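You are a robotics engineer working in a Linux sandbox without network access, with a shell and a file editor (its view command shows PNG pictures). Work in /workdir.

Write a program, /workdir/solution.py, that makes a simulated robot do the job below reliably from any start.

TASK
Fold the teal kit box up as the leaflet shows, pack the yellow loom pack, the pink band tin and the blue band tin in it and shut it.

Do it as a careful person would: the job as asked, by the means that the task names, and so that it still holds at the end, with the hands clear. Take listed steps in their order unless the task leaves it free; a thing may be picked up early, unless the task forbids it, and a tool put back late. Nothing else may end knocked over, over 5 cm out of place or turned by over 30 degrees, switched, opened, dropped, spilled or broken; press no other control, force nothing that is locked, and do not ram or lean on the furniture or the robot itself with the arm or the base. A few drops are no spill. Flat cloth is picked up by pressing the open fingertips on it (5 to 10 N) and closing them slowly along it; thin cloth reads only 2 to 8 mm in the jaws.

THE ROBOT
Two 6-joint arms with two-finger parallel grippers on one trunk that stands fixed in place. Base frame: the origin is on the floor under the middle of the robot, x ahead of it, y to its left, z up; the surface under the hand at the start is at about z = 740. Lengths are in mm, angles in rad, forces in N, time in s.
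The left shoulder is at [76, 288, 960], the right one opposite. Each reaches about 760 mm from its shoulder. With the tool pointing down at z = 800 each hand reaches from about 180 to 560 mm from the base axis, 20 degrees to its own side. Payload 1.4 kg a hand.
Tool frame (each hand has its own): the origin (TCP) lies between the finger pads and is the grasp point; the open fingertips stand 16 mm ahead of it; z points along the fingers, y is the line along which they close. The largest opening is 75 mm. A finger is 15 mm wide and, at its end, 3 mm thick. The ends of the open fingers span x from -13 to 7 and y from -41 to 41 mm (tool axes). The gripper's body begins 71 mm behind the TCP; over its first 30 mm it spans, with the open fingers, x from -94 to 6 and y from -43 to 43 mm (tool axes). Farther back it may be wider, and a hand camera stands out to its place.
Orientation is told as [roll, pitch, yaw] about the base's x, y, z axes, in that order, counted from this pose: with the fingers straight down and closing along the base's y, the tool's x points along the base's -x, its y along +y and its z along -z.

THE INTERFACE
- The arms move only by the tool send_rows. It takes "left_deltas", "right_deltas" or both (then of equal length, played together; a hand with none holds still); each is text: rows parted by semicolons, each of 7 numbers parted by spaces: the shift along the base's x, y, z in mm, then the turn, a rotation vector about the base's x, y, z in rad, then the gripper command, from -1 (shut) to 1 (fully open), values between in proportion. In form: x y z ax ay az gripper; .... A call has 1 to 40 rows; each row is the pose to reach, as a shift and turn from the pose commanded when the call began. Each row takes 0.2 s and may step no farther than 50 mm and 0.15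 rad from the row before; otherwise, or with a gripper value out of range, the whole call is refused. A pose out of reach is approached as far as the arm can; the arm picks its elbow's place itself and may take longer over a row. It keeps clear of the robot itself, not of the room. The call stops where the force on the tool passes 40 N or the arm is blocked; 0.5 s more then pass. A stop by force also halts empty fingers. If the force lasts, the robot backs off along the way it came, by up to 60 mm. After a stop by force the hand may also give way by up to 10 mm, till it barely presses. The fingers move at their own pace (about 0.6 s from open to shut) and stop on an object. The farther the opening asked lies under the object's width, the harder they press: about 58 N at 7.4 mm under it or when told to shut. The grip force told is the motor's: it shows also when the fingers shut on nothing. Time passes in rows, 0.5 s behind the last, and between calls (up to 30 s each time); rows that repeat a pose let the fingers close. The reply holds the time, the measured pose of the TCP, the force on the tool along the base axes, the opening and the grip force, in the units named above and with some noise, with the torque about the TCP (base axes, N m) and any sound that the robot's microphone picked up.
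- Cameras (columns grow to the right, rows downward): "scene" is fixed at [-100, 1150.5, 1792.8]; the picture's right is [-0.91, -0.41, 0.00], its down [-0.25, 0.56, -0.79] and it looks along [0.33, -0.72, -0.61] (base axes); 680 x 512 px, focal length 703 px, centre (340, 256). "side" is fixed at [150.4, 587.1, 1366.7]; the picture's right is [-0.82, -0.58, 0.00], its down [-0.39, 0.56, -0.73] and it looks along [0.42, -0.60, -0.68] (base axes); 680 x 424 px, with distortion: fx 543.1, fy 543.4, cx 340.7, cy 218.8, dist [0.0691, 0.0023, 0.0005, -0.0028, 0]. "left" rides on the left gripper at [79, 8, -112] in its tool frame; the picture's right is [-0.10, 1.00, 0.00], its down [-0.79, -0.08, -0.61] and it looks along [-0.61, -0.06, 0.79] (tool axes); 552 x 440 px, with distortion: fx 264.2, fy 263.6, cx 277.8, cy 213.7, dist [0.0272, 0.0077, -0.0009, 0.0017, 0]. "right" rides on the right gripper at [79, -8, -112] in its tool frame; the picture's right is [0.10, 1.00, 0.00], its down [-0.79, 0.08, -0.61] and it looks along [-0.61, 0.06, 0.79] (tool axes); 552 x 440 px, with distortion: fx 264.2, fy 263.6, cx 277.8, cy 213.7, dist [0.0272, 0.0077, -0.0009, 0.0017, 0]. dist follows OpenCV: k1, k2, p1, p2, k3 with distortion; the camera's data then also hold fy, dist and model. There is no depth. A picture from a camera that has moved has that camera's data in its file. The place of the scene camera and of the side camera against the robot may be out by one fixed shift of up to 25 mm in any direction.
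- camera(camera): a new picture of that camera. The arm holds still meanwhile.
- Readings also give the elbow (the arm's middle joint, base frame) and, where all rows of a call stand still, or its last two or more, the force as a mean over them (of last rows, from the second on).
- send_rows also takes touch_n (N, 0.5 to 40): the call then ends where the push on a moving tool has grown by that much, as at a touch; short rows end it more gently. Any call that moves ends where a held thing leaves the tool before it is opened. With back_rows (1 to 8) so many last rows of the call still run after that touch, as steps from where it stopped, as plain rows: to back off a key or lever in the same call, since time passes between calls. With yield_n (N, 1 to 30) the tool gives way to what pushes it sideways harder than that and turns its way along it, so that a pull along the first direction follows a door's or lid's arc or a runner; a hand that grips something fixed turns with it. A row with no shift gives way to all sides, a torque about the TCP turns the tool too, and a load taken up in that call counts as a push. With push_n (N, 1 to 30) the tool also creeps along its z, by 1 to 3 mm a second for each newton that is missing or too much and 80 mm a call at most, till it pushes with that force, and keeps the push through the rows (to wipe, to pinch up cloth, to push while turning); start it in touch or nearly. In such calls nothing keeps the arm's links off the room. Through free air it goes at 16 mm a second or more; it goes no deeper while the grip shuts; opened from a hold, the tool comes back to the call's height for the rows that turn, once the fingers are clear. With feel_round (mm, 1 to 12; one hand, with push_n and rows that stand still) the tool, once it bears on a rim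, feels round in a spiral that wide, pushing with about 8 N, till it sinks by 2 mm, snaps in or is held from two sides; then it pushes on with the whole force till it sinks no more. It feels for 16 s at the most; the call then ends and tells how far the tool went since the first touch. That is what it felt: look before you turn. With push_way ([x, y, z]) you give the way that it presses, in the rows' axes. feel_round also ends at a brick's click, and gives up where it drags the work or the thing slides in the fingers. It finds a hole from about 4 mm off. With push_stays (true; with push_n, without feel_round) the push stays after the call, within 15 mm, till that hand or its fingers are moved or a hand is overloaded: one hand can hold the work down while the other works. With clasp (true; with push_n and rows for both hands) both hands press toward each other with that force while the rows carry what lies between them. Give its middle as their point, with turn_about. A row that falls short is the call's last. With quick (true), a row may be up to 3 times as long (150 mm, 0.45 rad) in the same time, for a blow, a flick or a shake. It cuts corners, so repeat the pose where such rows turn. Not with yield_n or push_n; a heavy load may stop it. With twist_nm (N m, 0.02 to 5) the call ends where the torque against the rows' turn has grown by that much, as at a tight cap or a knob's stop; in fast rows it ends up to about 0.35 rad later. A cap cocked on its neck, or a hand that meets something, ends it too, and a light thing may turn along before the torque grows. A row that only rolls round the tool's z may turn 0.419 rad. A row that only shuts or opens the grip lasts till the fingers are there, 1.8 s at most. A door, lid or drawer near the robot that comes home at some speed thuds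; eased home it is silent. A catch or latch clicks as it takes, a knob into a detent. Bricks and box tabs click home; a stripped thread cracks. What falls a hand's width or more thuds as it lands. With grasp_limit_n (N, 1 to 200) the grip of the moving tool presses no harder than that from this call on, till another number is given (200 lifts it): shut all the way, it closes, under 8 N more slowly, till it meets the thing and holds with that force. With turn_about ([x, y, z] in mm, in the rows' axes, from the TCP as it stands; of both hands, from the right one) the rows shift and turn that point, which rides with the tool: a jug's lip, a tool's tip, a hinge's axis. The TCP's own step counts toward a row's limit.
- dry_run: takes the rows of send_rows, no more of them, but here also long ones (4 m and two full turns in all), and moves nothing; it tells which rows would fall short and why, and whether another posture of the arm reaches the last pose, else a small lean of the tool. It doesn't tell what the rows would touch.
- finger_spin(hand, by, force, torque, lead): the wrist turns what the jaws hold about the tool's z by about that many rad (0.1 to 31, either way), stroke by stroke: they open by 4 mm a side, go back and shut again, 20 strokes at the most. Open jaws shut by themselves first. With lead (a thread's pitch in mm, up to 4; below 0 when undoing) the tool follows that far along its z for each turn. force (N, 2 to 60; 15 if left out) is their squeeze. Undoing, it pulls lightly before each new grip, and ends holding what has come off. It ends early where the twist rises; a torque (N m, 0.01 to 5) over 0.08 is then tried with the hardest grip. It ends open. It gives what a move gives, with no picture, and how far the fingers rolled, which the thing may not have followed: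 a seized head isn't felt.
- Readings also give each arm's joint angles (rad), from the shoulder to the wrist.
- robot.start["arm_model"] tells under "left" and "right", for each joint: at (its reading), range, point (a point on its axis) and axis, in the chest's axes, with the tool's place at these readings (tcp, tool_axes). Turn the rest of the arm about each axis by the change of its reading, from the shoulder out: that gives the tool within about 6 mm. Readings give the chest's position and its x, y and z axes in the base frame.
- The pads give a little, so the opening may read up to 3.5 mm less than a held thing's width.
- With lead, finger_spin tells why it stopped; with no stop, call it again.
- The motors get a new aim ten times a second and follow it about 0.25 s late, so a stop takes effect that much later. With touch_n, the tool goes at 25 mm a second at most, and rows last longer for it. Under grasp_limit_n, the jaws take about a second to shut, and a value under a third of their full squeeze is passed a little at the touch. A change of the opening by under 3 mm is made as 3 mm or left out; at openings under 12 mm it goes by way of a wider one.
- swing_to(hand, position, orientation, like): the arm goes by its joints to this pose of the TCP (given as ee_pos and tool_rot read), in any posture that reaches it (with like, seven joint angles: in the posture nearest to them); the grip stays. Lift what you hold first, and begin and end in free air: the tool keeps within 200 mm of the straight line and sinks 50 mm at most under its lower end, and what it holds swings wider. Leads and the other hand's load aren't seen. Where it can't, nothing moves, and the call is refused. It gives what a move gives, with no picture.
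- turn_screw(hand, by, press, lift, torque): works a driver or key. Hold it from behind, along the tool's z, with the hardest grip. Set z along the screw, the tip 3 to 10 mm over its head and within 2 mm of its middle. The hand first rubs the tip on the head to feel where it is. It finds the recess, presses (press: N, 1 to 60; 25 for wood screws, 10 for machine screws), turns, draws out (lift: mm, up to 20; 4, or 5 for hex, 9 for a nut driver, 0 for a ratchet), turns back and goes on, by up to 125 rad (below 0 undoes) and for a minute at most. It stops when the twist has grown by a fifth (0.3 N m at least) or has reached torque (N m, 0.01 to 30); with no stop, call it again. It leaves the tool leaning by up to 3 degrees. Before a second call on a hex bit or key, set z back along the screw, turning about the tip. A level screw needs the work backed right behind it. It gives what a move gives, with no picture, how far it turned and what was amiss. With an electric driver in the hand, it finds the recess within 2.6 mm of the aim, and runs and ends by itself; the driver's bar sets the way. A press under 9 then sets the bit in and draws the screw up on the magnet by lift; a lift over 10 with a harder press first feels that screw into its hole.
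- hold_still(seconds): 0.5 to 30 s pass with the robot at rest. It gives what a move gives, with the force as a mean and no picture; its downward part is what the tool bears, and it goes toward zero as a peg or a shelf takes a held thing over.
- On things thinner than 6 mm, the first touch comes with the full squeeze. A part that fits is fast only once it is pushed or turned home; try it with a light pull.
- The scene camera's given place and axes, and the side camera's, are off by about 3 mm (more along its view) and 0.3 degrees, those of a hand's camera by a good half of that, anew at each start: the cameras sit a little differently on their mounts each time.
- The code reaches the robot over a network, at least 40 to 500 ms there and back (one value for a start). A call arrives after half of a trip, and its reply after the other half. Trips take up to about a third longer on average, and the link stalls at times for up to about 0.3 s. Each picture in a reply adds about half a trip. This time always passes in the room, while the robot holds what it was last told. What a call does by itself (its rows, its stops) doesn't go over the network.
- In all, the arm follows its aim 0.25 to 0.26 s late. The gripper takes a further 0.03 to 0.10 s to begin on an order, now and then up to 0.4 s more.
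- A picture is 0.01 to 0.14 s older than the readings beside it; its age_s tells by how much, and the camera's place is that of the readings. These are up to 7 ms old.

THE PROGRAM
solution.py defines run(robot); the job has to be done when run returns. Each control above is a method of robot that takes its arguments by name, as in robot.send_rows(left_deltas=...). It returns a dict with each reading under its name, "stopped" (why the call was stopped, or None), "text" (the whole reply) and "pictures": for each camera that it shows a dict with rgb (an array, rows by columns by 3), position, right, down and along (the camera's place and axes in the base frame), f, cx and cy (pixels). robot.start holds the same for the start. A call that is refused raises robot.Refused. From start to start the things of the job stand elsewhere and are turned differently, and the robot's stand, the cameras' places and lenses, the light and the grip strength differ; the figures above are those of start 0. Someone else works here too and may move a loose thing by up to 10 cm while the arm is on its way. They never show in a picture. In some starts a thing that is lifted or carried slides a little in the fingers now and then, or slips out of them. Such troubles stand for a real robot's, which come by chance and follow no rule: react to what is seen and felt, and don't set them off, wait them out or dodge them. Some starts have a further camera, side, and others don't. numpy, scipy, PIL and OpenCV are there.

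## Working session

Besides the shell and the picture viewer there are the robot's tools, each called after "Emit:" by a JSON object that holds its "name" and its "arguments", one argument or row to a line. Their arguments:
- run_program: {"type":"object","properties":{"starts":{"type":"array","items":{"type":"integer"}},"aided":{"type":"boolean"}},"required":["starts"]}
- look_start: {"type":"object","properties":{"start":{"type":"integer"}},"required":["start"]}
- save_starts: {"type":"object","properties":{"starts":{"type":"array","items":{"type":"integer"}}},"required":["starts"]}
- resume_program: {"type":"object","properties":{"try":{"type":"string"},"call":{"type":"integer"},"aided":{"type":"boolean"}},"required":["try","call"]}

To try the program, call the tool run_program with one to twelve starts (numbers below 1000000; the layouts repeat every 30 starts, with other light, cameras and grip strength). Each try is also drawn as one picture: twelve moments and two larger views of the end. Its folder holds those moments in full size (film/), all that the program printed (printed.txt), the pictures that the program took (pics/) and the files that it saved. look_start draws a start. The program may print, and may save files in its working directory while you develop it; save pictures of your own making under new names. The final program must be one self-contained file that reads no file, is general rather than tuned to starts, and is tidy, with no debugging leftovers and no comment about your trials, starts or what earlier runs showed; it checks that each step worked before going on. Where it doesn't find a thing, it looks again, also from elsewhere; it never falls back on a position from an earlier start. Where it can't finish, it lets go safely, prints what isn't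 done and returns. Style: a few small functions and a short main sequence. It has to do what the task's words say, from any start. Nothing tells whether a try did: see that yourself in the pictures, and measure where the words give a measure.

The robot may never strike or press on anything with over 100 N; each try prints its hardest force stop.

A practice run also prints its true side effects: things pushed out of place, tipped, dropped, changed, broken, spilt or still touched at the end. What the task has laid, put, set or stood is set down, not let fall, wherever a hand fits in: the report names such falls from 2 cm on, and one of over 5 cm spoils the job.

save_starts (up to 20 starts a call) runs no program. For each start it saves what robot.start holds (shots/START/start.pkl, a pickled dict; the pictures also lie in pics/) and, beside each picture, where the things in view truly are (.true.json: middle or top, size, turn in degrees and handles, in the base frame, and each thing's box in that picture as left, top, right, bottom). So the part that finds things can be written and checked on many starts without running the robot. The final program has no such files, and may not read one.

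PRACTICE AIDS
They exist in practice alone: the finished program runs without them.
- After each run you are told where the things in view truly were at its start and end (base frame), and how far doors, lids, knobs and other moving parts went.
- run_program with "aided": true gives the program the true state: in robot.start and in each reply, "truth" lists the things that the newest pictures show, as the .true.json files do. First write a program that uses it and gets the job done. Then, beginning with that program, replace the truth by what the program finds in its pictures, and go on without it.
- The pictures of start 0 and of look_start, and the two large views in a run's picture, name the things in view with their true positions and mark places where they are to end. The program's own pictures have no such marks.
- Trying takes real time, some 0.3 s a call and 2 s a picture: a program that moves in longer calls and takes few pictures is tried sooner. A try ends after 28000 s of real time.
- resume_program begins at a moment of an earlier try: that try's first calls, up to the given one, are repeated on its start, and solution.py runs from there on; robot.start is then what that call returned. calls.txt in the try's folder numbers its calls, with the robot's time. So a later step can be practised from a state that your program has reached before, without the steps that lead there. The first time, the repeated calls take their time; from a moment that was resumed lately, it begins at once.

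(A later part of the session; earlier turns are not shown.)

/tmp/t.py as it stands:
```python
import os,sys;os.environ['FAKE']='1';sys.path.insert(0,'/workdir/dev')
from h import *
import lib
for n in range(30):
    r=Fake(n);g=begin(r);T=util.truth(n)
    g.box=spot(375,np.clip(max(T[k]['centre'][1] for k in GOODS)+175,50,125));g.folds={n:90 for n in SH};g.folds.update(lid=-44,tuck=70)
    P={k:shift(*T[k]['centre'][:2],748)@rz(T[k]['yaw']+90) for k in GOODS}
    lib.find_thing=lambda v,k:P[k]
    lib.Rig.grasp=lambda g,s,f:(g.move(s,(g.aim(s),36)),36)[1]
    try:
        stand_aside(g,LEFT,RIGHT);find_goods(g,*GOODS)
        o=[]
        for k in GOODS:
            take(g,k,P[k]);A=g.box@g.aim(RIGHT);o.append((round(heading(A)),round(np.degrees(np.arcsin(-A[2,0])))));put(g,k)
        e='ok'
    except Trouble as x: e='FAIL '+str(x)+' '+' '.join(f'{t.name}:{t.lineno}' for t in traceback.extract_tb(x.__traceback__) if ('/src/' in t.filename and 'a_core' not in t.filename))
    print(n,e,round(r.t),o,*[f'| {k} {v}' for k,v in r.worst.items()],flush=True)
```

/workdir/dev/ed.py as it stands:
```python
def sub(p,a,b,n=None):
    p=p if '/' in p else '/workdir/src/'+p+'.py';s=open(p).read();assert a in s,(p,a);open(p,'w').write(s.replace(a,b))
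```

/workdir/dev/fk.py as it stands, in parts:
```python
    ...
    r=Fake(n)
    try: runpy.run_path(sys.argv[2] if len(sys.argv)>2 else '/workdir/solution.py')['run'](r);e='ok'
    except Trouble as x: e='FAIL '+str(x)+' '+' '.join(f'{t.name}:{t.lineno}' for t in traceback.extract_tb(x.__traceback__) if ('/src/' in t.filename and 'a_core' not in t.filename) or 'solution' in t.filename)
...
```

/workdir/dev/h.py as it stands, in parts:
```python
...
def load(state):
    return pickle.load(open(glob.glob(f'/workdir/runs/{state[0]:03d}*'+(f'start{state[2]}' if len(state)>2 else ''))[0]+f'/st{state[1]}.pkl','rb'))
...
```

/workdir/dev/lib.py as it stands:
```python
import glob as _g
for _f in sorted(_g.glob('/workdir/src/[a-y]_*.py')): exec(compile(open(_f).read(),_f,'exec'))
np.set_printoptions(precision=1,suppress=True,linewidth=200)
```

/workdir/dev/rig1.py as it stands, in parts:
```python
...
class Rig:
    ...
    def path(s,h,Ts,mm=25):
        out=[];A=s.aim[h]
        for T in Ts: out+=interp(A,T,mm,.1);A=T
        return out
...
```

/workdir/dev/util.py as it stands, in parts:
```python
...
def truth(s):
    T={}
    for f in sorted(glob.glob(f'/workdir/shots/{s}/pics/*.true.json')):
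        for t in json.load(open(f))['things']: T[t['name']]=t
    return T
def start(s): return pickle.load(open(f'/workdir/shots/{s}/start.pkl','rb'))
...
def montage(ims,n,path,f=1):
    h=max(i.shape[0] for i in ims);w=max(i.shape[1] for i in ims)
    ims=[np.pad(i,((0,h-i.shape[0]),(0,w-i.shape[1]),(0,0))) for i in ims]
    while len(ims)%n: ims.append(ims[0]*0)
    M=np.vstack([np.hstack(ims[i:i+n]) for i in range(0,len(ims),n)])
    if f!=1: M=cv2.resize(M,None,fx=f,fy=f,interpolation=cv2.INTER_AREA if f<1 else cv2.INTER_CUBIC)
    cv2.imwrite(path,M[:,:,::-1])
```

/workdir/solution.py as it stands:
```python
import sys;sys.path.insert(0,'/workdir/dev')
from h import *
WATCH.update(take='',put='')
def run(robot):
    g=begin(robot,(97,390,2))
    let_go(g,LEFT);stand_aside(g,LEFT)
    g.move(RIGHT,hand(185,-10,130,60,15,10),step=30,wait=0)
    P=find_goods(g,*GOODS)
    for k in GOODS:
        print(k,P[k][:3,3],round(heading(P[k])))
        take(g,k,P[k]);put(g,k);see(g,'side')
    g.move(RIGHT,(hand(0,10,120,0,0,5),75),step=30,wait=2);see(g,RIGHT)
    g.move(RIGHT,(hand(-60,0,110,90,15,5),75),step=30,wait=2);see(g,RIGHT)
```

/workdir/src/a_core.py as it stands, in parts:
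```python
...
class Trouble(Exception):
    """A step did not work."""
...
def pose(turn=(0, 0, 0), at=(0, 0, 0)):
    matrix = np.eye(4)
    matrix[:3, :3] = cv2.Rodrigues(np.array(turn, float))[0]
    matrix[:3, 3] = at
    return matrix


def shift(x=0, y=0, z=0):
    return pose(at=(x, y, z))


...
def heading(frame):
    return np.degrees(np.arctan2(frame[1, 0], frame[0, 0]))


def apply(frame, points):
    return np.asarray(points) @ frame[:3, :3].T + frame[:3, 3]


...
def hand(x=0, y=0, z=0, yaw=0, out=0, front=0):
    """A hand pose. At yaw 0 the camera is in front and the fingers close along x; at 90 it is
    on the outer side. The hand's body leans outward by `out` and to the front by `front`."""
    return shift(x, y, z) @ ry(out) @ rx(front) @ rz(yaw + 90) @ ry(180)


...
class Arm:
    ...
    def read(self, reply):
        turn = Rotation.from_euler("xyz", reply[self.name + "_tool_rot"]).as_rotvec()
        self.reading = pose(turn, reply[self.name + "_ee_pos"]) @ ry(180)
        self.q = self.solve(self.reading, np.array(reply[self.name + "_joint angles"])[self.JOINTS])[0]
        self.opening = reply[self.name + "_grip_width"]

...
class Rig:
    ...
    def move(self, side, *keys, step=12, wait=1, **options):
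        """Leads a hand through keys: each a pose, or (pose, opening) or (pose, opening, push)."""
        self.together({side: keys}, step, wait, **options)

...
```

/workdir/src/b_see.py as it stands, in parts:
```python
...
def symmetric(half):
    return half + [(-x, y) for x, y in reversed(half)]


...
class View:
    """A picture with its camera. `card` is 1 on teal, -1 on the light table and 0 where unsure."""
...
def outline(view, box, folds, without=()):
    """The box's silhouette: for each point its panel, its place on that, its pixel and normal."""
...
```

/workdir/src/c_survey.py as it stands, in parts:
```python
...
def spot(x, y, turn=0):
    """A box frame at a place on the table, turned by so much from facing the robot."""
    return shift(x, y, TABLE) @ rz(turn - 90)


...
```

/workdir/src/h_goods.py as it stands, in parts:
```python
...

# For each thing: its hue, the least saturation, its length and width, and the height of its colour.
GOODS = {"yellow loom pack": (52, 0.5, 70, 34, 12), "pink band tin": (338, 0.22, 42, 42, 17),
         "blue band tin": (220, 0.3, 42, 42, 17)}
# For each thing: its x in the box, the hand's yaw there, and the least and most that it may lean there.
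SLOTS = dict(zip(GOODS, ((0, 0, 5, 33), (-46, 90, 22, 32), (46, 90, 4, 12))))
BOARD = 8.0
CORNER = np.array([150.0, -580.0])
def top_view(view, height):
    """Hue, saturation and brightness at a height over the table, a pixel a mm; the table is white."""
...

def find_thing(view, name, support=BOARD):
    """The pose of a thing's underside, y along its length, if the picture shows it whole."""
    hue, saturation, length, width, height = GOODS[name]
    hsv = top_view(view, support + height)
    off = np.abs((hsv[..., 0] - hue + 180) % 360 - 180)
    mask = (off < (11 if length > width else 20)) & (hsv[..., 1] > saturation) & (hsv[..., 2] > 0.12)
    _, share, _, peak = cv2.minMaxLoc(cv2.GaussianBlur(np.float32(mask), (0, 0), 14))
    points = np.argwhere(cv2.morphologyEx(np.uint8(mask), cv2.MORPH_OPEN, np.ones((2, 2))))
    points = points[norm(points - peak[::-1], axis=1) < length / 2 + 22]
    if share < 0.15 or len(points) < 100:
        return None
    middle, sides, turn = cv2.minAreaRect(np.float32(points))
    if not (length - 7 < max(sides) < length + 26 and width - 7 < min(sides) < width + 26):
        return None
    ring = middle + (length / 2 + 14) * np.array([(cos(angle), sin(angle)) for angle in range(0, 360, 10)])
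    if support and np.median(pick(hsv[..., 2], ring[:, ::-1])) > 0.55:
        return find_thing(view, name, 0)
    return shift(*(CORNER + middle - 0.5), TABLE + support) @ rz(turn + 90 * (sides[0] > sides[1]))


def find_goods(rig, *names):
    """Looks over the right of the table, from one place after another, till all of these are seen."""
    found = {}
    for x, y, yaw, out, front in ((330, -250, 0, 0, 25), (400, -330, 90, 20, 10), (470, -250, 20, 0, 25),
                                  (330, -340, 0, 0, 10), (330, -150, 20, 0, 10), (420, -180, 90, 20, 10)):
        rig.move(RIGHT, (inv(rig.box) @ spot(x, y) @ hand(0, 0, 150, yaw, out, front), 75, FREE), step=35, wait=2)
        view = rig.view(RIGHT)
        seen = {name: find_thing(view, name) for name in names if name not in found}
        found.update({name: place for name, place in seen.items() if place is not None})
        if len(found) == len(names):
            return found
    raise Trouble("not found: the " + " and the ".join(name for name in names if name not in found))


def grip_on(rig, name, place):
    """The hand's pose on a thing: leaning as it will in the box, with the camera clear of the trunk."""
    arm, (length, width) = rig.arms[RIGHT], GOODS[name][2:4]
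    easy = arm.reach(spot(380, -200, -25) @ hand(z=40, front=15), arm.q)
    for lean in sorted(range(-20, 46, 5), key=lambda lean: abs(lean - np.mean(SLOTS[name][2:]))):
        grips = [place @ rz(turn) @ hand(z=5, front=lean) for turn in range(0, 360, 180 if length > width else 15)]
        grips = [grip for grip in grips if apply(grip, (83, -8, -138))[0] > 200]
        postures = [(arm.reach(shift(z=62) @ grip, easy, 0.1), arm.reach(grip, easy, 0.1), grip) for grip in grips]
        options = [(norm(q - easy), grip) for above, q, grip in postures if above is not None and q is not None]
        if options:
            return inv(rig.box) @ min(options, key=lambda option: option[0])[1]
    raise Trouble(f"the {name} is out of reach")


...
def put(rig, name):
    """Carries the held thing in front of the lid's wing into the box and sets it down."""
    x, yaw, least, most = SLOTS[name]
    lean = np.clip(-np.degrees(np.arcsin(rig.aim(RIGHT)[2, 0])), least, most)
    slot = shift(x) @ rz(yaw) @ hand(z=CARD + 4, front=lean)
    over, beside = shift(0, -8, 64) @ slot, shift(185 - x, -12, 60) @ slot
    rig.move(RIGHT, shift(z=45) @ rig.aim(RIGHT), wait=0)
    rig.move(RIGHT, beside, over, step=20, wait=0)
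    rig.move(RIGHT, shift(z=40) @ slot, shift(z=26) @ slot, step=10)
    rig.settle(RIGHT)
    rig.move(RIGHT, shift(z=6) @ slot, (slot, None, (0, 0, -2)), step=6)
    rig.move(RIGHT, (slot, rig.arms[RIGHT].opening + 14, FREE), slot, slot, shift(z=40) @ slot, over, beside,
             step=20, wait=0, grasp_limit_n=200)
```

Emit:
{"name": "resume_program", "arguments": {
  "try": "097_start2",
  "call": 390,
  "aided": true
}}

```text
start 2: the program crashed; ended at 561 s after 12 calls; force stops 0; side effects: none; picture: runs/098_start2/film.png
truly, at the start (base frame, mm): teal kit box middle [277.0, 108.0, 741.0], turned -106.0 degrees; yellow loom pack middle [504.0, -254.0, 758.0], turned -99.0 degrees; teal kit box inside top [281.0, 107.0, 742.0], turned -106.0 degrees; pink band tin middle [356.0, -231.0, 757.0], turned -99.0 degrees; blue band tin middle [430.0, -243.0, 757.0], turned -99.0 degrees; teal kit box back wall middle [350.0, 87.0, 741.0], turned to -0.0 degrees (shut 90.0, open 0.0); party goods board middle [430.0, -243.0, 744.0], turned -99.0 degrees; teal kit box right back ear middle [319.0, -13.0, 741.0], turned to 0.0 degrees (shut 90.0, open 0.0); teal kit box lid middle [422.0, 66.0, 741.0], turned to -0.0 degrees (shut 90.0, open 0.0); teal kit box right outer wall middle [246.0, 2.0, 741.0], turned to -0.0 degrees (shut 90.0, open 0.0); teal kit box left back ear middle [378.0, 189.0, 741.0], turned to 0.0 degrees (shut 90.0, open 0.0); teal kit box right lid wing middle [397.0, -26.0, 741.0], turned to 0.0 degrees (shut 90.0, open 0.0); teal kit box front wall middle [204.0, 130.0, 741.0], turned to 0.0 degrees (shut 90.0, open 0.0); teal kit box left outer wall middle [308.0, 215.0, 741.0], turned to -0.0 degrees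 (shut 90.0, open 0.0); teal kit box right wall top middle [239.0, -24.0, 741.0], turned to -0.0 degrees (shut 90.0, open 0.0); teal kit box left lid wing middle [450.0, 158.0, 741.0], turned to 0.0 degrees (shut 90.0, open 0.0)
truly, at the end (base frame, mm): teal kit box middle [391.0, 85.0, 741.0], turned -91.0 degrees; yellow loom pack middle [504.0, -254.0, 758.0], turned -99.0 degrees; teal kit box inside top [395.0, 85.0, 742.0], turned -91.0 degrees; pink band tin middle [356.0, -231.0, 757.0], turned -99.0 degrees; blue band tin middle [430.0, -243.0, 757.0], turned -99.0 degrees; party goods board middle [430.0, -243.0, 744.0], turned -99.0 degrees; teal kit box left wall top middle [393.0, 168.0, 791.0], turned to 94.8 degrees (shut 90.0, open 0.0); teal kit box left front ear middle [363.0, 169.0, 765.0], turned to 89.4 degrees (shut 90.0, open 0.0); teal kit box left outer wall middle [393.0, 171.0, 766.0], turned to 89.5 degrees (shut 90.0, open 0.0); teal kit box left inner wall middle [393.0, 166.0, 766.0], turned to 84.3 degrees (shut 90.0, open 0.0); teal kit box left lid wing middle [467.0, 160.0, 841.0], turned to 93.9 degrees (shut 90.0, open 0.0); teal kit box left back ear middle [422.0, 168.0, 765.0], turned to 89.4 degrees (shut 90.0, open 0.0); teal kit box front wall middle [340.0, 85.0, 766.0], turned to 89.4 degrees (shut 90.0, open 0.0); teal kit box lid middle [477.0, 83.0, 827.0], turned to -43.8 degrees (shut 90.0, open 0.0); teal kit box tuck flap middle [502.0, 83.0, 882.0], turned to 71.9 degrees (shut 90.0, open 0.0); teal kit box back wall middle [442.0, 84.0, 766.0], turned to 89.6 degrees (shut 90.0, open 0.0)
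truly, parts that move: teal kit box back wall turns from 90 (shut) to 0 (open) degrees: -0 at the start, -0 to 90.8 on the way, 89.6 at the end; teal kit box right back ear turns from 90 (shut) to 0 (open) degrees: 0 at the start, 0 to 0 on the way, 0 at the end; teal kit box lid turns from 90 (shut) to 0 (open) degrees: -0 at the start, -82.3 to 3.7 on the way, -43.8 at the end; teal kit box right outer wall turns from 90 (shut) to 0 (open) degrees: -0 at the start, -0 to 89.5 on the way, 89.4 at the end; teal kit box left back ear turns from 90 (shut) to 0 (open) degrees: 0 at the start, 0 to 89.5 on the way, 89.4 at the end; teal kit box right lid wing turns from 90 (shut) to 0 (open) degrees: 0 at the start, -0.9 to 172 on the way, 94.6 at the end; teal kit box front wall turns from 90 (shut) to 0 (open) degrees: 0 at the start, 0 to 90.8 on the way, 89.4 at the end; teal kit box left outer wall turns from 90 (shut) to 0 (open) degrees: -0 at the start, -0 to 89.5 on the way, 89.5 at the end
yellow loom pack [ 506.2 -260.2  740. ] 172
Traceback (most recent call last):
  File "solution.py", line 11, in run
    take(g,k,P[k]);put(g,k);see(g,'side')
    ~~~~^^^^^^^^^^
  File "/workdir/src/h_goods.py", line 77, in take
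    rig.move(RIGHT, (shift(z=60) @ grip, width + 28, FREE), step=30, wait=2)
    ~~~~~~~~^^^^^^^^^^^^^^^^^^^^^^^^^^^^^^^^^^^^^^^^^^^^^^^^^^^^^^^^^^^^^^^^
  File "/workdir/src/a_core.py", line 240, in move
    self.together({side: keys}, step, wait, **options)
    ~~~~~~~~~~~~~^^^^^^^^^^^^^^^^^^^^^^^^^^^^^^^^^^^^^
  File "/workdir/dev/h.py", line 36, in together
    save(g);Rig.together(g,*a,**k);save(g)
            ~~~~~~~~~~~~^^^^^^^^^^
  File "/workdir/src/a_core.py", line 246, in together
    rows = [row for goals in zip(*keys.values()) for row in self.leg(arms, goals, step)]
                                                            ~~~~~~~~^^^^^^^^^^^^^^^^^^^
  File "/workdir/src/a_core.py", line 270, in leg
    arm.plan(blend(arm.aim, target, 1 / left), arm.push + (push - arm.push) / left)
    ~~~~~~~~^^^^^^^^^^^^^^^^^^^^^^^^^^^^^^^^^^^^^^^^^^^^^^^^^^^^^^^^^^^^^^^^^^^^^^^
  File "/workdir/src/a_core.py", line 183, in plan
    raise Trouble(f"the {self.name} hand cannot reach far enough")
lib.Trouble: the right hand cannot reach far enough
```

```bash
cd /workdir; ls runs/098_start2 runs/098_start2/pics; cat > /tmp/t3.py <<'E'
import os,sys;os.environ['FAKE']='1';sys.path.insert(0,'/workdir/dev')
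from h import *
ims=[]
for f in sys.argv[1:]:
    P,B,F,T,pics=pickle.load(open(f,'rb'));v=View(list(pics.values())[0]);v.pose=P
    hsv=top_view(v,22);rgb=cv2.cvtColor(hsv,cv2.COLOR_HSV2RGB)
    ims+=[v.rgb[::-1,::-1].astype(np.uint8),np.clip(rgb[::-1,::-1][100:540,200:752]*200,0,255).astype(np.uint8)]
    for k in GOODS:
        p=find_thing(v,k);print(k,None if p is None else (p[:3,3],heading(p)))
    for p in ((400,-200),(470,-290),(470,-200),(540,-250)): print(p,hsv[int(p[0]-CORNER[0]),int(p[1]-CORNER[1])]*[1,100,100])
util.montage(ims,2,'/workdir/pics/a.png')
E
python3 /tmp/t3.py runs/098_start2/v*.pkl
```

```text
runs/098_start2:
calls.txt
film
film.png
pics
printed.txt
solution.py
st390.pkl
st392.pkl
st394.pkl
st396.pkl
st398.pkl
st399.pkl
st401.pkl
st402.pkl
v399.pkl
v402.pkl

runs/098_start2/pics:
444_scene.json
444_scene.png
453_right.json
453_right.png
456_right.json
456_right.png
yellow loom pack None
pink band tin (array([ 357.2, -248.2,  740. ]), np.float64(29.357755661010746))
blue band tin (array([ 425. , -259.2,  748. ]), np.float64(21.801406860351562))
(400, -200) [13.8  4.1 63.8]
(470, -290) [48.6 79.  53.8]
(470, -200) [107.6   0.4  97.7]
(540, -250) [117.3   0.3 101.5]
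yellow loom pack (array([ 506.2, -260.2,  740. ]), np.float64(171.8698959350586))
pink band tin None
blue band tin (array([ 426.3, -253.5,  740. ]), np.float64(65.77225494384766))
(400, -200) [ 25.5   5.9 102.4]
(470, -290) [221.7   5.8  45.5]
(470, -200) [172.7   0.4 104.5]
(540, -250) [31.5 20.5 85. ]
```

View /workdir/pics/a.png

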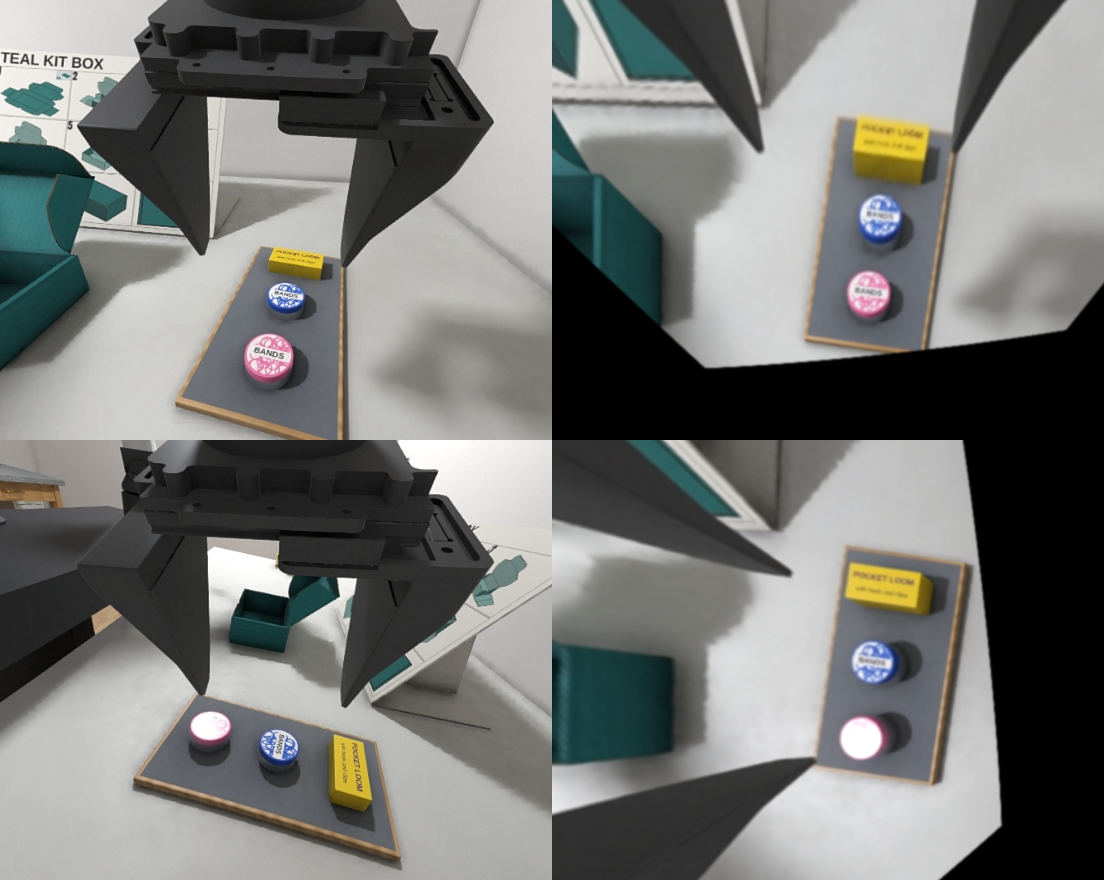

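```bash
cd /workdir; python3 - <<'E'
p='src/h_goods.py';s=open(p).read()
a=s.index('# For each thing: its hue');b=s.index('# For each thing: its x')
s=s[:a]+'''# For each thing: its hue, its least saturation, its length and width, and from where to where up it is coloured.
GOODS = {"yellow loom pack": (52, 0.5, 70, 34, 0, 20), "pink band tin": (338, 0.2, 42, 42, 13, 19),
         "blue band tin": (220, 0.3, 42, 42, 13, 19)}
'''+s[b:]
a=s.index('def find_thing');b=s.index('def grip_on')
s=s[:a]+'''def find_thing(view, name, support=BOARD):
    """The pose of a thing's underside, y along its length, if the picture shows most of its outline."""
    hue, saturation, length, width, low, high = GOODS[name]
    hsv = top_view(view, support + high)
    off = np.abs((hsv[..., 0] - hue + 180) % 360 - 180)
    mask = np.float32((off < (11 if length > width else 20)) & (hsv[..., 1] > saturation) & (hsv[..., 2] > 0.1))
    blobs, best = cv2.GaussianBlur(mask, (0, 0), 14), (0.45, None)
    if length > width:
        rim, turns = np.array(symmetric([(width / 2, -length / 2), (width / 2, length / 2)])), range(0, 180, 3)
    else:
        rim, turns = np.array([(cos(angle), sin(angle)) for angle in range(0, 360, 10)]) * width / 2, [0]
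    for _ in range(3):
        peak = cv2.minMaxLoc(blobs)[3]
        cv2.circle(blobs, peak, 55, 0, -1)
        around, middle = cv2.getRectSubPix(mask, (201, 201), peak), CORNER + peak[::-1]
        skirt = (view.pose[:2, 3] - middle) * (high - low) / (view.pose[2, 3] - TABLE - support - low)
        for turn in turns:
            top = rim @ rz(turn)[:2, :2].T + 70
            hull = cv2.convexHull(np.int32(np.vstack([top, top + skirt])[:, ::-1] * 8))
            shape = cv2.fillConvexPoly(np.zeros((141, 141), np.float32), hull, 1, shift=3)
            inner, outer = (np.abs(change(shape, np.ones((7, 7))) - shape) for change in (cv2.erode, cv2.dilate))
            scores = cv2.matchTemplate(around, inner / inner.sum() - outer / outer.sum(), cv2.TM_CCORR)
            _, score, _, at = cv2.minMaxLoc(scores)
            if score > best[0]:
                best = score, shift(*(middle + at[::-1] - 30), TABLE + support) @ rz(turn)
    if DEBUG: print(name, round(best[0], 2), end=' ')
    return best[1]


DEBUG = False


def find_goods(rig, *names):
    """Looks over the right of the table, from one place after another, till all of these are seen."""
    found = {}
    for x, y, yaw, front in ((350, -250, 0, 20), (380, -140, 20, 20), (360, -380, -10, 15), (310, -200, 0, 0),
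                             (480, -200, 20, 25), (310, -350, 0, 0), (480, -330, 0, 25)):
        rig.move(RIGHT, (inv(rig.box) @ spot(x, y) @ hand(0, 0, 140, yaw, 0, front), 75, FREE), step=35, wait=2)
        view = rig.view(RIGHT)
        seen = {name: find_thing(view, name) for name in names if name not in found}
        found.update({name: place for name, place in seen.items() if place is not None})
        if len(found) == len(names):
            return found
    raise Trouble("not found: the " + " and the ".join(name for name in names if name not in found))


'''+s[b:]
s=s.replace("hand(z=5, front=lean) for turn","hand(z=4, front=lean) for turn").replace("hand(z=CARD + 4, front=lean)","hand(z=CARD + 3, front=lean)").replace("apply(grip, (83, -8, -138))[0] > 200]","apply(grip, [(83, -8, -138), (-44, 0, -250)])[:, 0].min() > 205]")
open(p,'w').write(s)
E
sed -i 's/^ims=\[\]/ims=[];lib.DEBUG=True/' /tmp/t3.py; sed -i '/for p in ((400/d' /tmp/t3.py
time python3 /tmp/t3.py runs/098_start2/v*.pkl
cat > /tmp/t4.py <<'E'
import os,sys;os.environ['FAKE']='1';sys.path.insert(0,'/workdir/dev')
from h import *
import io,contextlib
lib.DEBUG=True
for n in range(30):
    S=util.start(n);T=util.truth(n);o=[]
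    for c in ('right','scene'):
        v=View(S['pictures'][c])
        for k in GOODS:
            b=io.StringIO()
            with contextlib.redirect_stdout(b): p=find_thing(v,k)
            o.append('%-22s'%('-' if p is None else '%s %3.0f %3.0f'%(b.getvalue().split()[-1],*(p[:2,3]-T[k]['centre'][:2]))+(' %3.0f'%((heading(p)-T[k]['yaw'])%180-90) if k[0]=='y' else '')))
    print('%2d'%n,*o)
E
python3 /tmp/t4.py
```

```text
yellow loom pack 0.46 yellow loom pack (array([ 503., -270.,  748.]), np.float64(177.0))
pink band tin 0.66 pink band tin (array([ 353., -248.,  748.]), np.float64(0.0))
blue band tin 0.61 blue band tin (array([ 427., -259.,  748.]), np.float64(0.0))
yellow loom pack 0.57 yellow loom pack (array([ 503., -265.,  748.]), np.float64(168.0))
pink band tin 0.45 pink band tin (array([ 353., -246.,  748.]), np.float64(0.0))
blue band tin 0.55 blue band tin (array([ 427., -256.,  748.]), np.float64(0.0))
 0 0.68   0   4  -2       0.61   5   7           -                      -                      -                      -                     
 1 0.46 -17  -7  -2       0.52 -15   2           0.51 -18  -2           0.56   6 -25   4       0.62   2 -23           0.49   3 -23          
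 2 0.84  15   9  -3       0.63   9  13           -                      0.71  -3 -23   0       0.58  -5 -18           0.57  -3 -19          
 3 -                      0.56   3  -2           0.55   9   0           0.77  -2 -29  -1       -                      -                     
 4 0.69   9   3   3       0.47   0   7           0.51   3   6           0.85  16 -27   0       0.52  16 -18           0.49  15 -20          
 5 0.47 -21  -1   5       -                      0.72 -15   1           0.73  17 -17  -1       -                      -                     
 6 0.78   2  -5   2       0.57   9  -4           0.55   5  -4           0.67  -8  -6   2       -                      -                     
 7 0.58  -3   8   1       0.77   1   9           0.61  -1  10           0.49   2 -18  -2       0.51   1 -14           -                     
 8 -                      0.53  29 -17           -                      0.68   1 -22  -2       -                      0.46   0 -19          
 9 0.76  -2  -1   3       0.78  -8  -2           0.68  -5   0           0.85  -7  -1   0       0.54  -6   2           0.48  -5   0          
10 0.45  10   8  -4       0.63  10  12           0.49   8  11           0.58   6 -20   2       -                      0.49   3 -16          
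11 0.72  -2 -11  -1       0.6   0  -9            0.69   0 -10           0.79  -1 -11  -1       -                      -                     
12 0.83  13   9   0       0.53  14   7           0.53  11   9           0.75   2 -22  -3       0.53   2 -20           -                     
13 0.66   9   2   4       0.62   4  -5           -                      0.63  13 -25   1       0.47   7 -20           0.5  11 -23           
14 0.7  -8   1   2        0.64 -14  -6           0.48 -13  -4           0.67  11 -21  -1       -                      -                     
15 0.63  -4  -6   0       0.73  -2  -5           0.66  -2  -5           0.76  -1  -1   0       0.56   1   3           -                     
16 0.78  -1   0  -1       0.54   3   1           0.54   1   0           0.78   1 -22  -1       -                      -                     
17 0.83   9   3  -7       -                      -                      -                      0.54   5   0           0.46   5  -1          
18 0.75   1   1   4       0.58  -2  -6           -                      -                      0.54  10 -19           -                     
19 0.84  22   7   1       -                      -                      0.76  -8  -9   1       -                      -                     
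20 0.79   6  11  -1       0.69   3  14           -                      0.71   3 -26  -1       0.53   1 -23           0.56   3 -23          
21 -                      0.62   5  -1           0.52   8  -7           0.71   9 -19  -1       -                      -                     
22 0.75 -19  -4  -6       0.57  -7 -10           -                      0.78  -3 -15   0       -                      -                     
23 -                      0.56  -5 -17           -                      0.51  32 -29   5       -                      -                     
24 0.8  -2   3  -3        0.64   6   6           -                      -                      0.48  12 -18           -                     
25 0.8  -8  12   4        0.57 -17  16           -                      0.63  23 -12   1       0.58  21  -7           0.47  23 -11          
26 0.73  11   9   0       0.65   5   8           0.5   7   9            0.84  13 -17   0       0.54  12 -17           0.47  12 -15          
27 0.76   5   8   2       0.53   4  10           -                      0.75  -9 -10  -1       -                      -                     
28 0.8 -21 -11   0        0.57 -32 -16           0.68 -25 -13           0.62  -7 -12   0       -                      -                     
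29 0.66  -1   8   1       0.82  -1   7           0.64   0   8           -                      0.54  10 -18           -                     
real	0m1.465s
user	0m1.464s
sys	0m0.202s
```

```bash
cd /workdir; cat > /tmp/t5.py <<'E'
import os,sys;os.environ['FAKE']='1';sys.path.insert(0,'/workdir/dev')
from h import *
ims=[];lib.DEBUG=True
for f in sys.argv[1:]:
    P,B,F,T,pics=pickle.load(open(f,'rb'));v=View(list(pics.values())[0]);v.pose=P
    for k,(hue,sat,L,W,lo,hi) in GOODS.items():
        p=find_thing(v,k)
        if p is None: continue
        hsv=top_view(v,8+hi);c=tuple(map(float,(p[:2,3]-CORNER)[::-1]));h=cv2.getRectSubPix(hsv,(111,111),c);rgb=np.clip(cv2.cvtColor(h,cv2.COLOR_HSV2RGB)*200,0,255).astype(np.uint8)
        off=np.abs((h[...,0]-hue+180)%360-180);m=(off<(11 if L>W else 20))&(h[...,1]>sat)
        ims.append(np.hstack([rgb,np.dstack([m*255]*3).astype(np.uint8)]))
        if L>W: print(h[55,15:100:6].T*[[1],[100],[100]])
util.montage(ims,3,'/workdir/pics/a.png',1.7)
E
python3 /tmp/t5.py runs/098_start2/v*.pkl
```

```text
yellow loom pack 0.46 [[238.8  49.3  46.4  46.9  48.2  48.7  49.6  49.2  49.5  49.7  49.8  49.5  50.   49.2 217.3]
 [  3.5  64.1  73.8  69.7  71.9  74.6  78.5  75.3  76.6  76.8  76.3  78.   78.2  13.5   7.6]
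 [ 60.7 106.   97.4 106.1 114.4 114.7 119.  118.4 118.5 119.  117.7 117.5 119.6  64.4  65.6]]
pink band tin 0.66 blue band tin 0.61 yellow loom pack 0.57 [[ 47.4  48.8  37.4  44.4  46.2  47.2  48.5  48.5  48.9  49.   49.   48.9  48.5  31.9  35. ]
 [ 86.   74.4  50.6  62.2  66.   69.9  73.2  71.9  74.1  74.1  73.6  73.4  55.2  17.6   1.6]
 [ 57.3 113.2  74.8  91.7  97.6 103.9 113.4 113.8 116.  116.1 116.5 117.1 106.7  73.9  99.9]]
pink band tin 0.45 blue band tin 0.55 
```

View /workdir/pics/a.png

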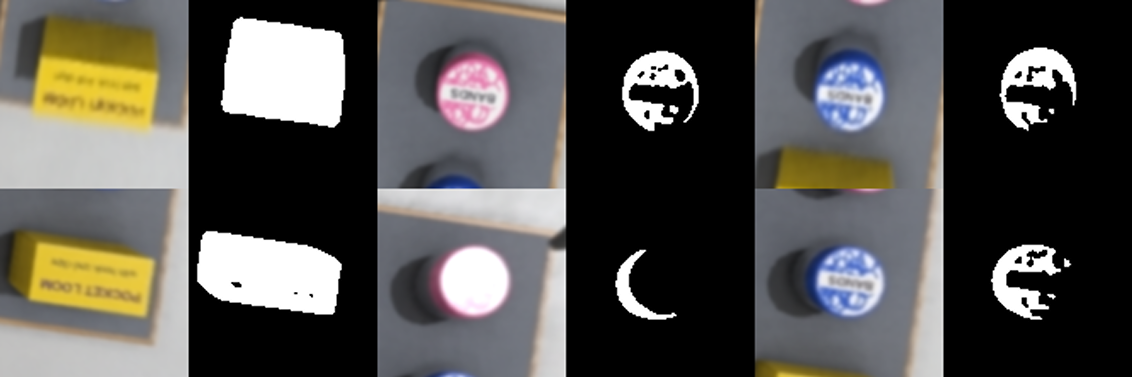

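```bash
cd /workdir; python3 - <<'E'
import sys;sys.path.insert(0,'dev')
from ed import sub
sub('h_goods','''            inner, outer = (np.abs(change(shape, np.ones((7, 7))) - shape) for change in (cv2.erode, cv2.dilate))
            scores = cv2.matchTemplate(around, inner / inner.sum() - outer / outer.sum(), cv2.TM_CCORR)
            _, score, _, at = cv2.minMaxLoc(scores)
''','''            kernel = cv2.GaussianBlur(shape, (0, 0), 2) - cv2.GaussianBlur(shape, (0, 0), 5)
            _, score, _, at = cv2.minMaxLoc(cv2.matchTemplate(around, kernel / (kernel * shape).sum(), cv2.TM_CCORR))
''')
sub('h_goods','(0.45, None)','(0.2, None)')
E
python3 /tmp/t3.py runs/098_start2/v*.pkl;python3 /tmp/t4.py
```

```text
yellow loom pack 0.77 yellow loom pack (array([ 503., -269.,  748.]), np.float64(174.0))
pink band tin 0.67 pink band tin (array([ 353., -248.,  748.]), np.float64(0.0))
blue band tin 0.62 blue band tin (array([ 427., -259.,  748.]), np.float64(0.0))
yellow loom pack 0.84 yellow loom pack (array([ 502., -266.,  748.]), np.float64(171.0))
pink band tin 0.39 pink band tin (array([ 353., -246.,  748.]), np.float64(0.0))
blue band tin 0.57 blue band tin (array([ 426., -257.,  748.]), np.float64(0.0))
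 0 0.87  -1   4  -2       0.69   5   7           0.51  -1   6           0.49 -22  16  88       0.55   2   2           0.41   0   0          
 1 0.71 -20  -6  -2       0.61 -15   2           0.52 -19  -2           0.87   6 -25   1       0.74   2 -23           0.58   3 -23          
 2 0.96  15   9  -3       0.69   9  12           0.48   9  10           0.91  -3 -23   0       0.77  -5 -19           0.64  -2 -19          
 3 0.48  17   0   2       0.66   2  -2           0.59   8   0           0.92  -3 -29  -1       0.53  -3 -20           0.47  -3 -23          
 4 0.9   9   2   3        0.63  -1   7           0.6   2   6            0.97  16 -27   0       0.62  15 -18           0.56  15 -20          
 5 0.69 -20  -1   5       0.46 -11   1           0.74 -16   1           0.89  18 -17  -1       -                      0.33  17 -14          
 6 0.94   2  -5   2       0.69   8  -3           0.52   5  -3           0.86  -8  -7   2       0.62  -3  -7           0.49  -3  -6          
 7 0.81  -2   9  -2       0.76   1   9           0.64  -2  10           0.68   3 -19   1       0.63   1 -15           -                     
 8 0.5  43 -36 -44        0.67  29 -17           -                      0.86   2 -21   1       -                      0.44   0 -18          
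 9 0.92  -3  -1   3       0.77  -8  -2           0.64  -5   0           0.96  -7  -1   0       0.75  -5   2           0.58  -5   1          
10 0.54  10  10  -1       0.72   9  12           0.48   7  11           0.72   5 -19   2       0.62   3 -14           0.51   4 -16          
11 0.88  -1 -11  -1       0.6   0  -9            0.61  -1 -10           0.94  -1 -12  -1       0.57   4 -10           0.45   3  -8          
12 0.96  13  10   0       0.73  13   8           0.53  11   8           0.92   2 -22   0       0.69   2 -20           0.53   1 -19          
13 0.78   9   2   4       0.71   4  -6           0.46   4  -3           0.88  12 -25   1       0.67   8 -21           0.51  11 -23          
14 0.86  -9   0   2       0.71 -15  -6           0.51 -13  -4           0.83  11 -21  -1       0.55   6 -19           0.46   8 -17          
15 0.86  -2  -6   0       0.77  -3  -5           0.57  -3  -6           0.92  -1  -1   0       0.66   2   3           0.4   1   1           
16 0.93  -1   0   2       0.69   2   1           0.53   0   1           0.91   1 -22  -1       -                      -                     
17 0.96   9   3  -4       0.6   8  -9            0.48   6  -4           0.4   7  32  -1        0.68   5   1           0.48   5  -1          
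18 0.87   0   1   7       0.69  -2  -6           0.49  -1  -2           -                      0.68  10 -19           0.47  12 -20          
19 0.95  22   7   1       0.58  25  10           0.37  24  10           0.92  -8  -9   1       0.5  -5  -3            0.48  -5  -4          
20 0.92   6  11  -1       0.71   3  14           0.41   4  14           0.89   3 -25  -1       0.72   1 -24           0.58   4 -23          
21 0.48  10  -8  -7       0.71   5  -2           0.52   8  -8           0.88   9 -19  -1       -                      0.33   9 -19          
22 0.9 -18  -4  -6        0.7  -7 -10            0.46 -13  -5           0.94  -3 -15   0       0.51  -2  -7           0.44  -2 -10          
23 -                      0.65  -5 -18           0.27  -7 -21           0.73  32 -29   5       0.57  27 -24           -                     
24 0.94  -2   3  -3       0.72   6   6           0.51   0   5           0.26 -37 -45  54       0.57  12 -19           0.25  12 -21          
25 0.93  -8  12   4       0.67 -17  15           0.49 -13  12           0.82  22 -11   1       0.73  20  -6           0.54  22 -11          
26 0.92  11   9   0       0.76   5   9           0.51   7   9           0.96  13 -17   0       0.67  12 -17           0.56  12 -15          
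27 0.89   4   8   2       0.68   4  10           0.52   3  10           0.93  -9 -10   2       0.49  -9  -4           0.45  -8  -6          
28 0.93 -21 -11   0       0.63 -32 -16           0.62 -26 -13           0.85  -6 -11   0       0.57  -4  -9           0.55  -5  -9          
29 0.86  -1   8   1       0.79  -1   7           0.65  -1   8           0.33  -4 -36   4       0.7  10 -18            0.45  13 -17          
```

```bash
cd /workdir; python3 - <<'E'
import sys;sys.path.insert(0,'dev')
from ed import sub
sub('h_goods','(0.2, None)','(0.6 if length > width else 0.3, None)')
sub('/workdir/solution.py',"def run(robot):","def run(robot):\n    lib.DEBUG=True")
sub('/workdir/solution.py',"hand(185,-10,130,60,15,10)","hand(185,-10,130,45,10,10)")
E
HIT=2 python3 /tmp/t.py | cut -c1-150 | grep -v "\]$"
```

```text
6 ok 80 [(-158, -15), (127, 25), (127, 10)] | take:99r beam31 | <lambda>:9r beam31
18 ok 82 [(-121, 20), (119, 25), (134, 10)] | take:99r beam30 | <lambda>:9r beam30
```

Emit:
{"name": "resume_program", "arguments": {
  "try": "097_start2",
  "call": 390,
  "aided": true
}}

```text
start 2: the program crashed; ended at 684 s after 102 calls; force stops 0; side effects: none; picture: runs/099_start2/film.png
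truly, at the start (base frame, mm): teal kit box middle [277.0, 108.0, 741.0], turned -106.0 degrees; yellow loom pack middle [504.0, -254.0, 758.0], turned -99.0 degrees; teal kit box inside top [281.0, 107.0, 742.0], turned -106.0 degrees; pink band tin middle [356.0, -231.0, 757.0], turned -99.0 degrees; blue band tin middle [430.0, -243.0, 757.0], turned -99.0 degrees; teal kit box back wall middle [350.0, 87.0, 741.0], turned to -0.0 degrees (shut 90.0, open 0.0); party goods board middle [430.0, -243.0, 744.0], turned -99.0 degrees; teal kit box right back ear middle [319.0, -13.0, 741.0], turned to 0.0 degrees (shut 90.0, open 0.0); teal kit box lid middle [422.0, 66.0, 741.0], turned to -0.0 degrees (shut 90.0, open 0.0); teal kit box right outer wall middle [246.0, 2.0, 741.0], turned to -0.0 degrees (shut 90.0, open 0.0); teal kit box left back ear middle [378.0, 189.0, 741.0], turned to 0.0 degrees (shut 90.0, open 0.0); teal kit box right lid wing middle [397.0, -26.0, 741.0], turned to 0.0 degrees (shut 90.0, open 0.0); teal kit box front wall middle [204.0, 130.0, 741.0], turned to 0.0 degrees (shut 90.0, open 0.0); teal kit box left outer wall middle [308.0, 215.0, 741.0], turned to -0.0 degrees (shut 90.0, open 0.0); teal kit box right wall top middle [239.0, -24.0, 741.0], turned to -0.0 degrees (shut 90.0, open 0.0); teal kit box left lid wing middle [450.0, 158.0, 741.0], turned to 0.0 degrees (shut 90.0, open 0.0)
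truly, at the end (base frame, mm): teal kit box middle [392.0, 88.0, 741.0], turned -92.0 degrees; yellow loom pack middle [378.0, 90.0, 752.0], turned -1.0 degrees; teal kit box inside top [396.0, 88.0, 742.0], turned -92.0 degrees; pink band tin middle [387.0, 130.0, 751.0], turned 35.0 degrees; blue band tin middle [385.0, 38.0, 751.0], turned 36.0 degrees; teal kit box lid middle [477.0, 85.0, 828.0], turned to -42.3 degrees (shut 90.0, open 0.0); teal kit box back wall middle [443.0, 86.0, 766.0], turned to 89.6 degrees (shut 90.0, open 0.0); teal kit box left lid wing middle [468.0, 162.0, 841.0], turned to 93.8 degrees (shut 90.0, open 0.0); teal kit box right lid wing middle [463.0, 10.0, 841.0], turned to 94.5 degrees (shut 90.0, open 0.0); teal kit box left wall top middle [395.0, 172.0, 791.0], turned to 94.8 degrees (shut 90.0, open 0.0); teal kit box front wall middle [341.0, 90.0, 766.0], turned to 89.2 degrees (shut 90.0, open 0.0); teal kit box right wall top middle [390.0, 4.0, 791.0], turned to 89.2 degrees (shut 90.0, open 0.0); teal kit box tuck flap middle [500.0, 84.0, 883.0], turned to 71.7 degrees (shut 90.0, open 0.0); teal kit box left inner wall middle [395.0, 169.0, 766.0], turned to 84.4 degrees (shut 90.0, open 0.0); teal kit box right inner wall middle [390.0, 7.0, 767.0], turned to 89.9 degrees (shut 90.0, open 0.0); teal kit box left outer wall middle [395.0, 174.0, 766.0], turned to 89.5 degrees (shut 90.0, open 0.0)
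truly, parts that move: teal kit box back wall turns from 90 (shut) to 0 (open) degrees: -0 at the start, -0 to 89.6 on the way, 89.6 at the end; teal kit box right back ear turns from 90 (shut) to 0 (open) degrees: 0 at the start, 0 to 89.4 on the way, 89.4 at the end; teal kit box lid turns from 90 (shut) to 0 (open) degrees: -0 at the start, -43.8 to -0 on the way, -42.3 at the end; teal kit box right outer wall turns from 90 (shut) to 0 (open) degrees: -0 at the start, -0 to 89.4 on the way, 89.4 at the end; teal kit box left back ear turns from 90 (shut) to 0 (open) degrees: 0 at the start, 0 to 89.4 on the way, 89.4 at the end; teal kit box right lid wing turns from 90 (shut) to 0 (open) degrees: 0 at the start, 0 to 94.6 on the way, 94.5 at the end; teal kit box front wall turns from 90 (shut) to 0 (open) degrees: 0 at the start, 0 to 90.4 on the way, 89.2 at the end; teal kit box left outer wall turns from 90 (shut) to 0 (open) degrees: -0 at the start, -0 to 89.5 on the way, 89.5 at the end
] F [ 0.  -0.1  0.9] w 69.6
[468] take:98 r aim [329.  47.  36.] at [329.2  47.3  35.6] F [0.  0.2 0.3] w 69.6
[470] take:99 r aim [329.  47.  12.] at [328.3  47.2  11.7] F [ 0.1 -0.1  0.3] w 69.6
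[472] take:100 r aim [329.  47.  12.] at [328.8  46.1  11.3] F [ 0.  -0.1  0.4] w 40.9
[474] take:100 r aim [329.  47.  12.] at [328.8  46.1  11.3] F [ 0.  -0.1  0.4] w 40.9
[476] put:110 r aim [329.  47.  57.] at [328.8  46.3  54.6] F [ 0.1 -0.2  1.5] w 40.9
[478] put:111 r aim [46.  -8.  68.5] at [44.3 -8.8 67. ] F [ 0.3 -0.1  0.6] w 40.9
[480] put:112 r aim [46.   0.  30.5] at [46.4  0.4 28.4] F [ 0.3 -0.2  0.8] w 40.9
[482] put:113 r aim [46.   0.  30.5] at [44.8  0.7 31.6] F [-0.1 -0.  -0.3] w 40.9
[484] put:113 r aim [46.   0.  30.5] at [49.4 -2.7 27.3] F [ 0.2 -0.   0.8] w 40.9
[486] put:114 r aim [46.   0.   4.5] at [48.2 -2.1  2.9] F [ 0.1  0.1 -1.7] w 40.9
[488] put:115 r aim [185.  -12.   64.5] at [183.9 -10.9  62.9] F [0.  0.  1.2] w 55.4
[489] box [-3.  4.  0.] -2 tilt 0 bw=90 fw=89 l=-42 low=90 lwt=95 rbe=89 riw=90 rlw=94 rwt=89 tf=72
[492] box [-3.  4.  0.] -2 tilt 0 bw=90 fw=89 l=-42 liw=84 llw=94 lwt=95 riw=90 rlw=94 row=89 rwt=89 tf=72
Traceback (most recent call last):
  File "solution.py", line 14, in run
    g.move(RIGHT,(hand(-60,0,110,90,15,5),75),step=30,wait=2);see(g,RIGHT)
    ~~~~~~^^^^^^^^^^^^^^^^^^^^^^^^^^^^^^^^^^^^^^^^^^^^^^^^^^^
  File "/workdir/src/a_core.py", line 240, in move
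    self.together({side: keys}, step, wait, **options)
    ~~~~~~~~~~~~~^^^^^^^^^^^^^^^^^^^^^^^^^^^^^^^^^^^^^
  File "/workdir/dev/h.py", line 36, in together
    save(g);Rig.together(g,*a,**k);save(g)
            ~~~~~~~~~~~~^^^^^^^^^^
  File "/workdir/src/a_core.py", line 246, in together
    rows = [row for goals in zip(*keys.values()) for row in self.leg(arms, goals, step)]
                                                            ~~~~~~~~^^^^^^^^^^^^^^^^^^^
  File "/workdir/src/a_core.py", line 270, in leg
    arm.plan(blend(arm.aim, target, 1 / left), arm.push + (push - arm.push) / left)
    ~~~~~~~~^^^^^^^^^^^^^^^^^^^^^^^^^^^^^^^^^^^^^^^^^^^^^^^^^^^^^^^^^^^^^^^^^^^^^^^
  File "/workdir/src/a_core.py", line 183, in plan
    raise Trouble(f"the {self.name} hand cannot reach far enough")
lib.Trouble: the right hand cannot reach far enough
```

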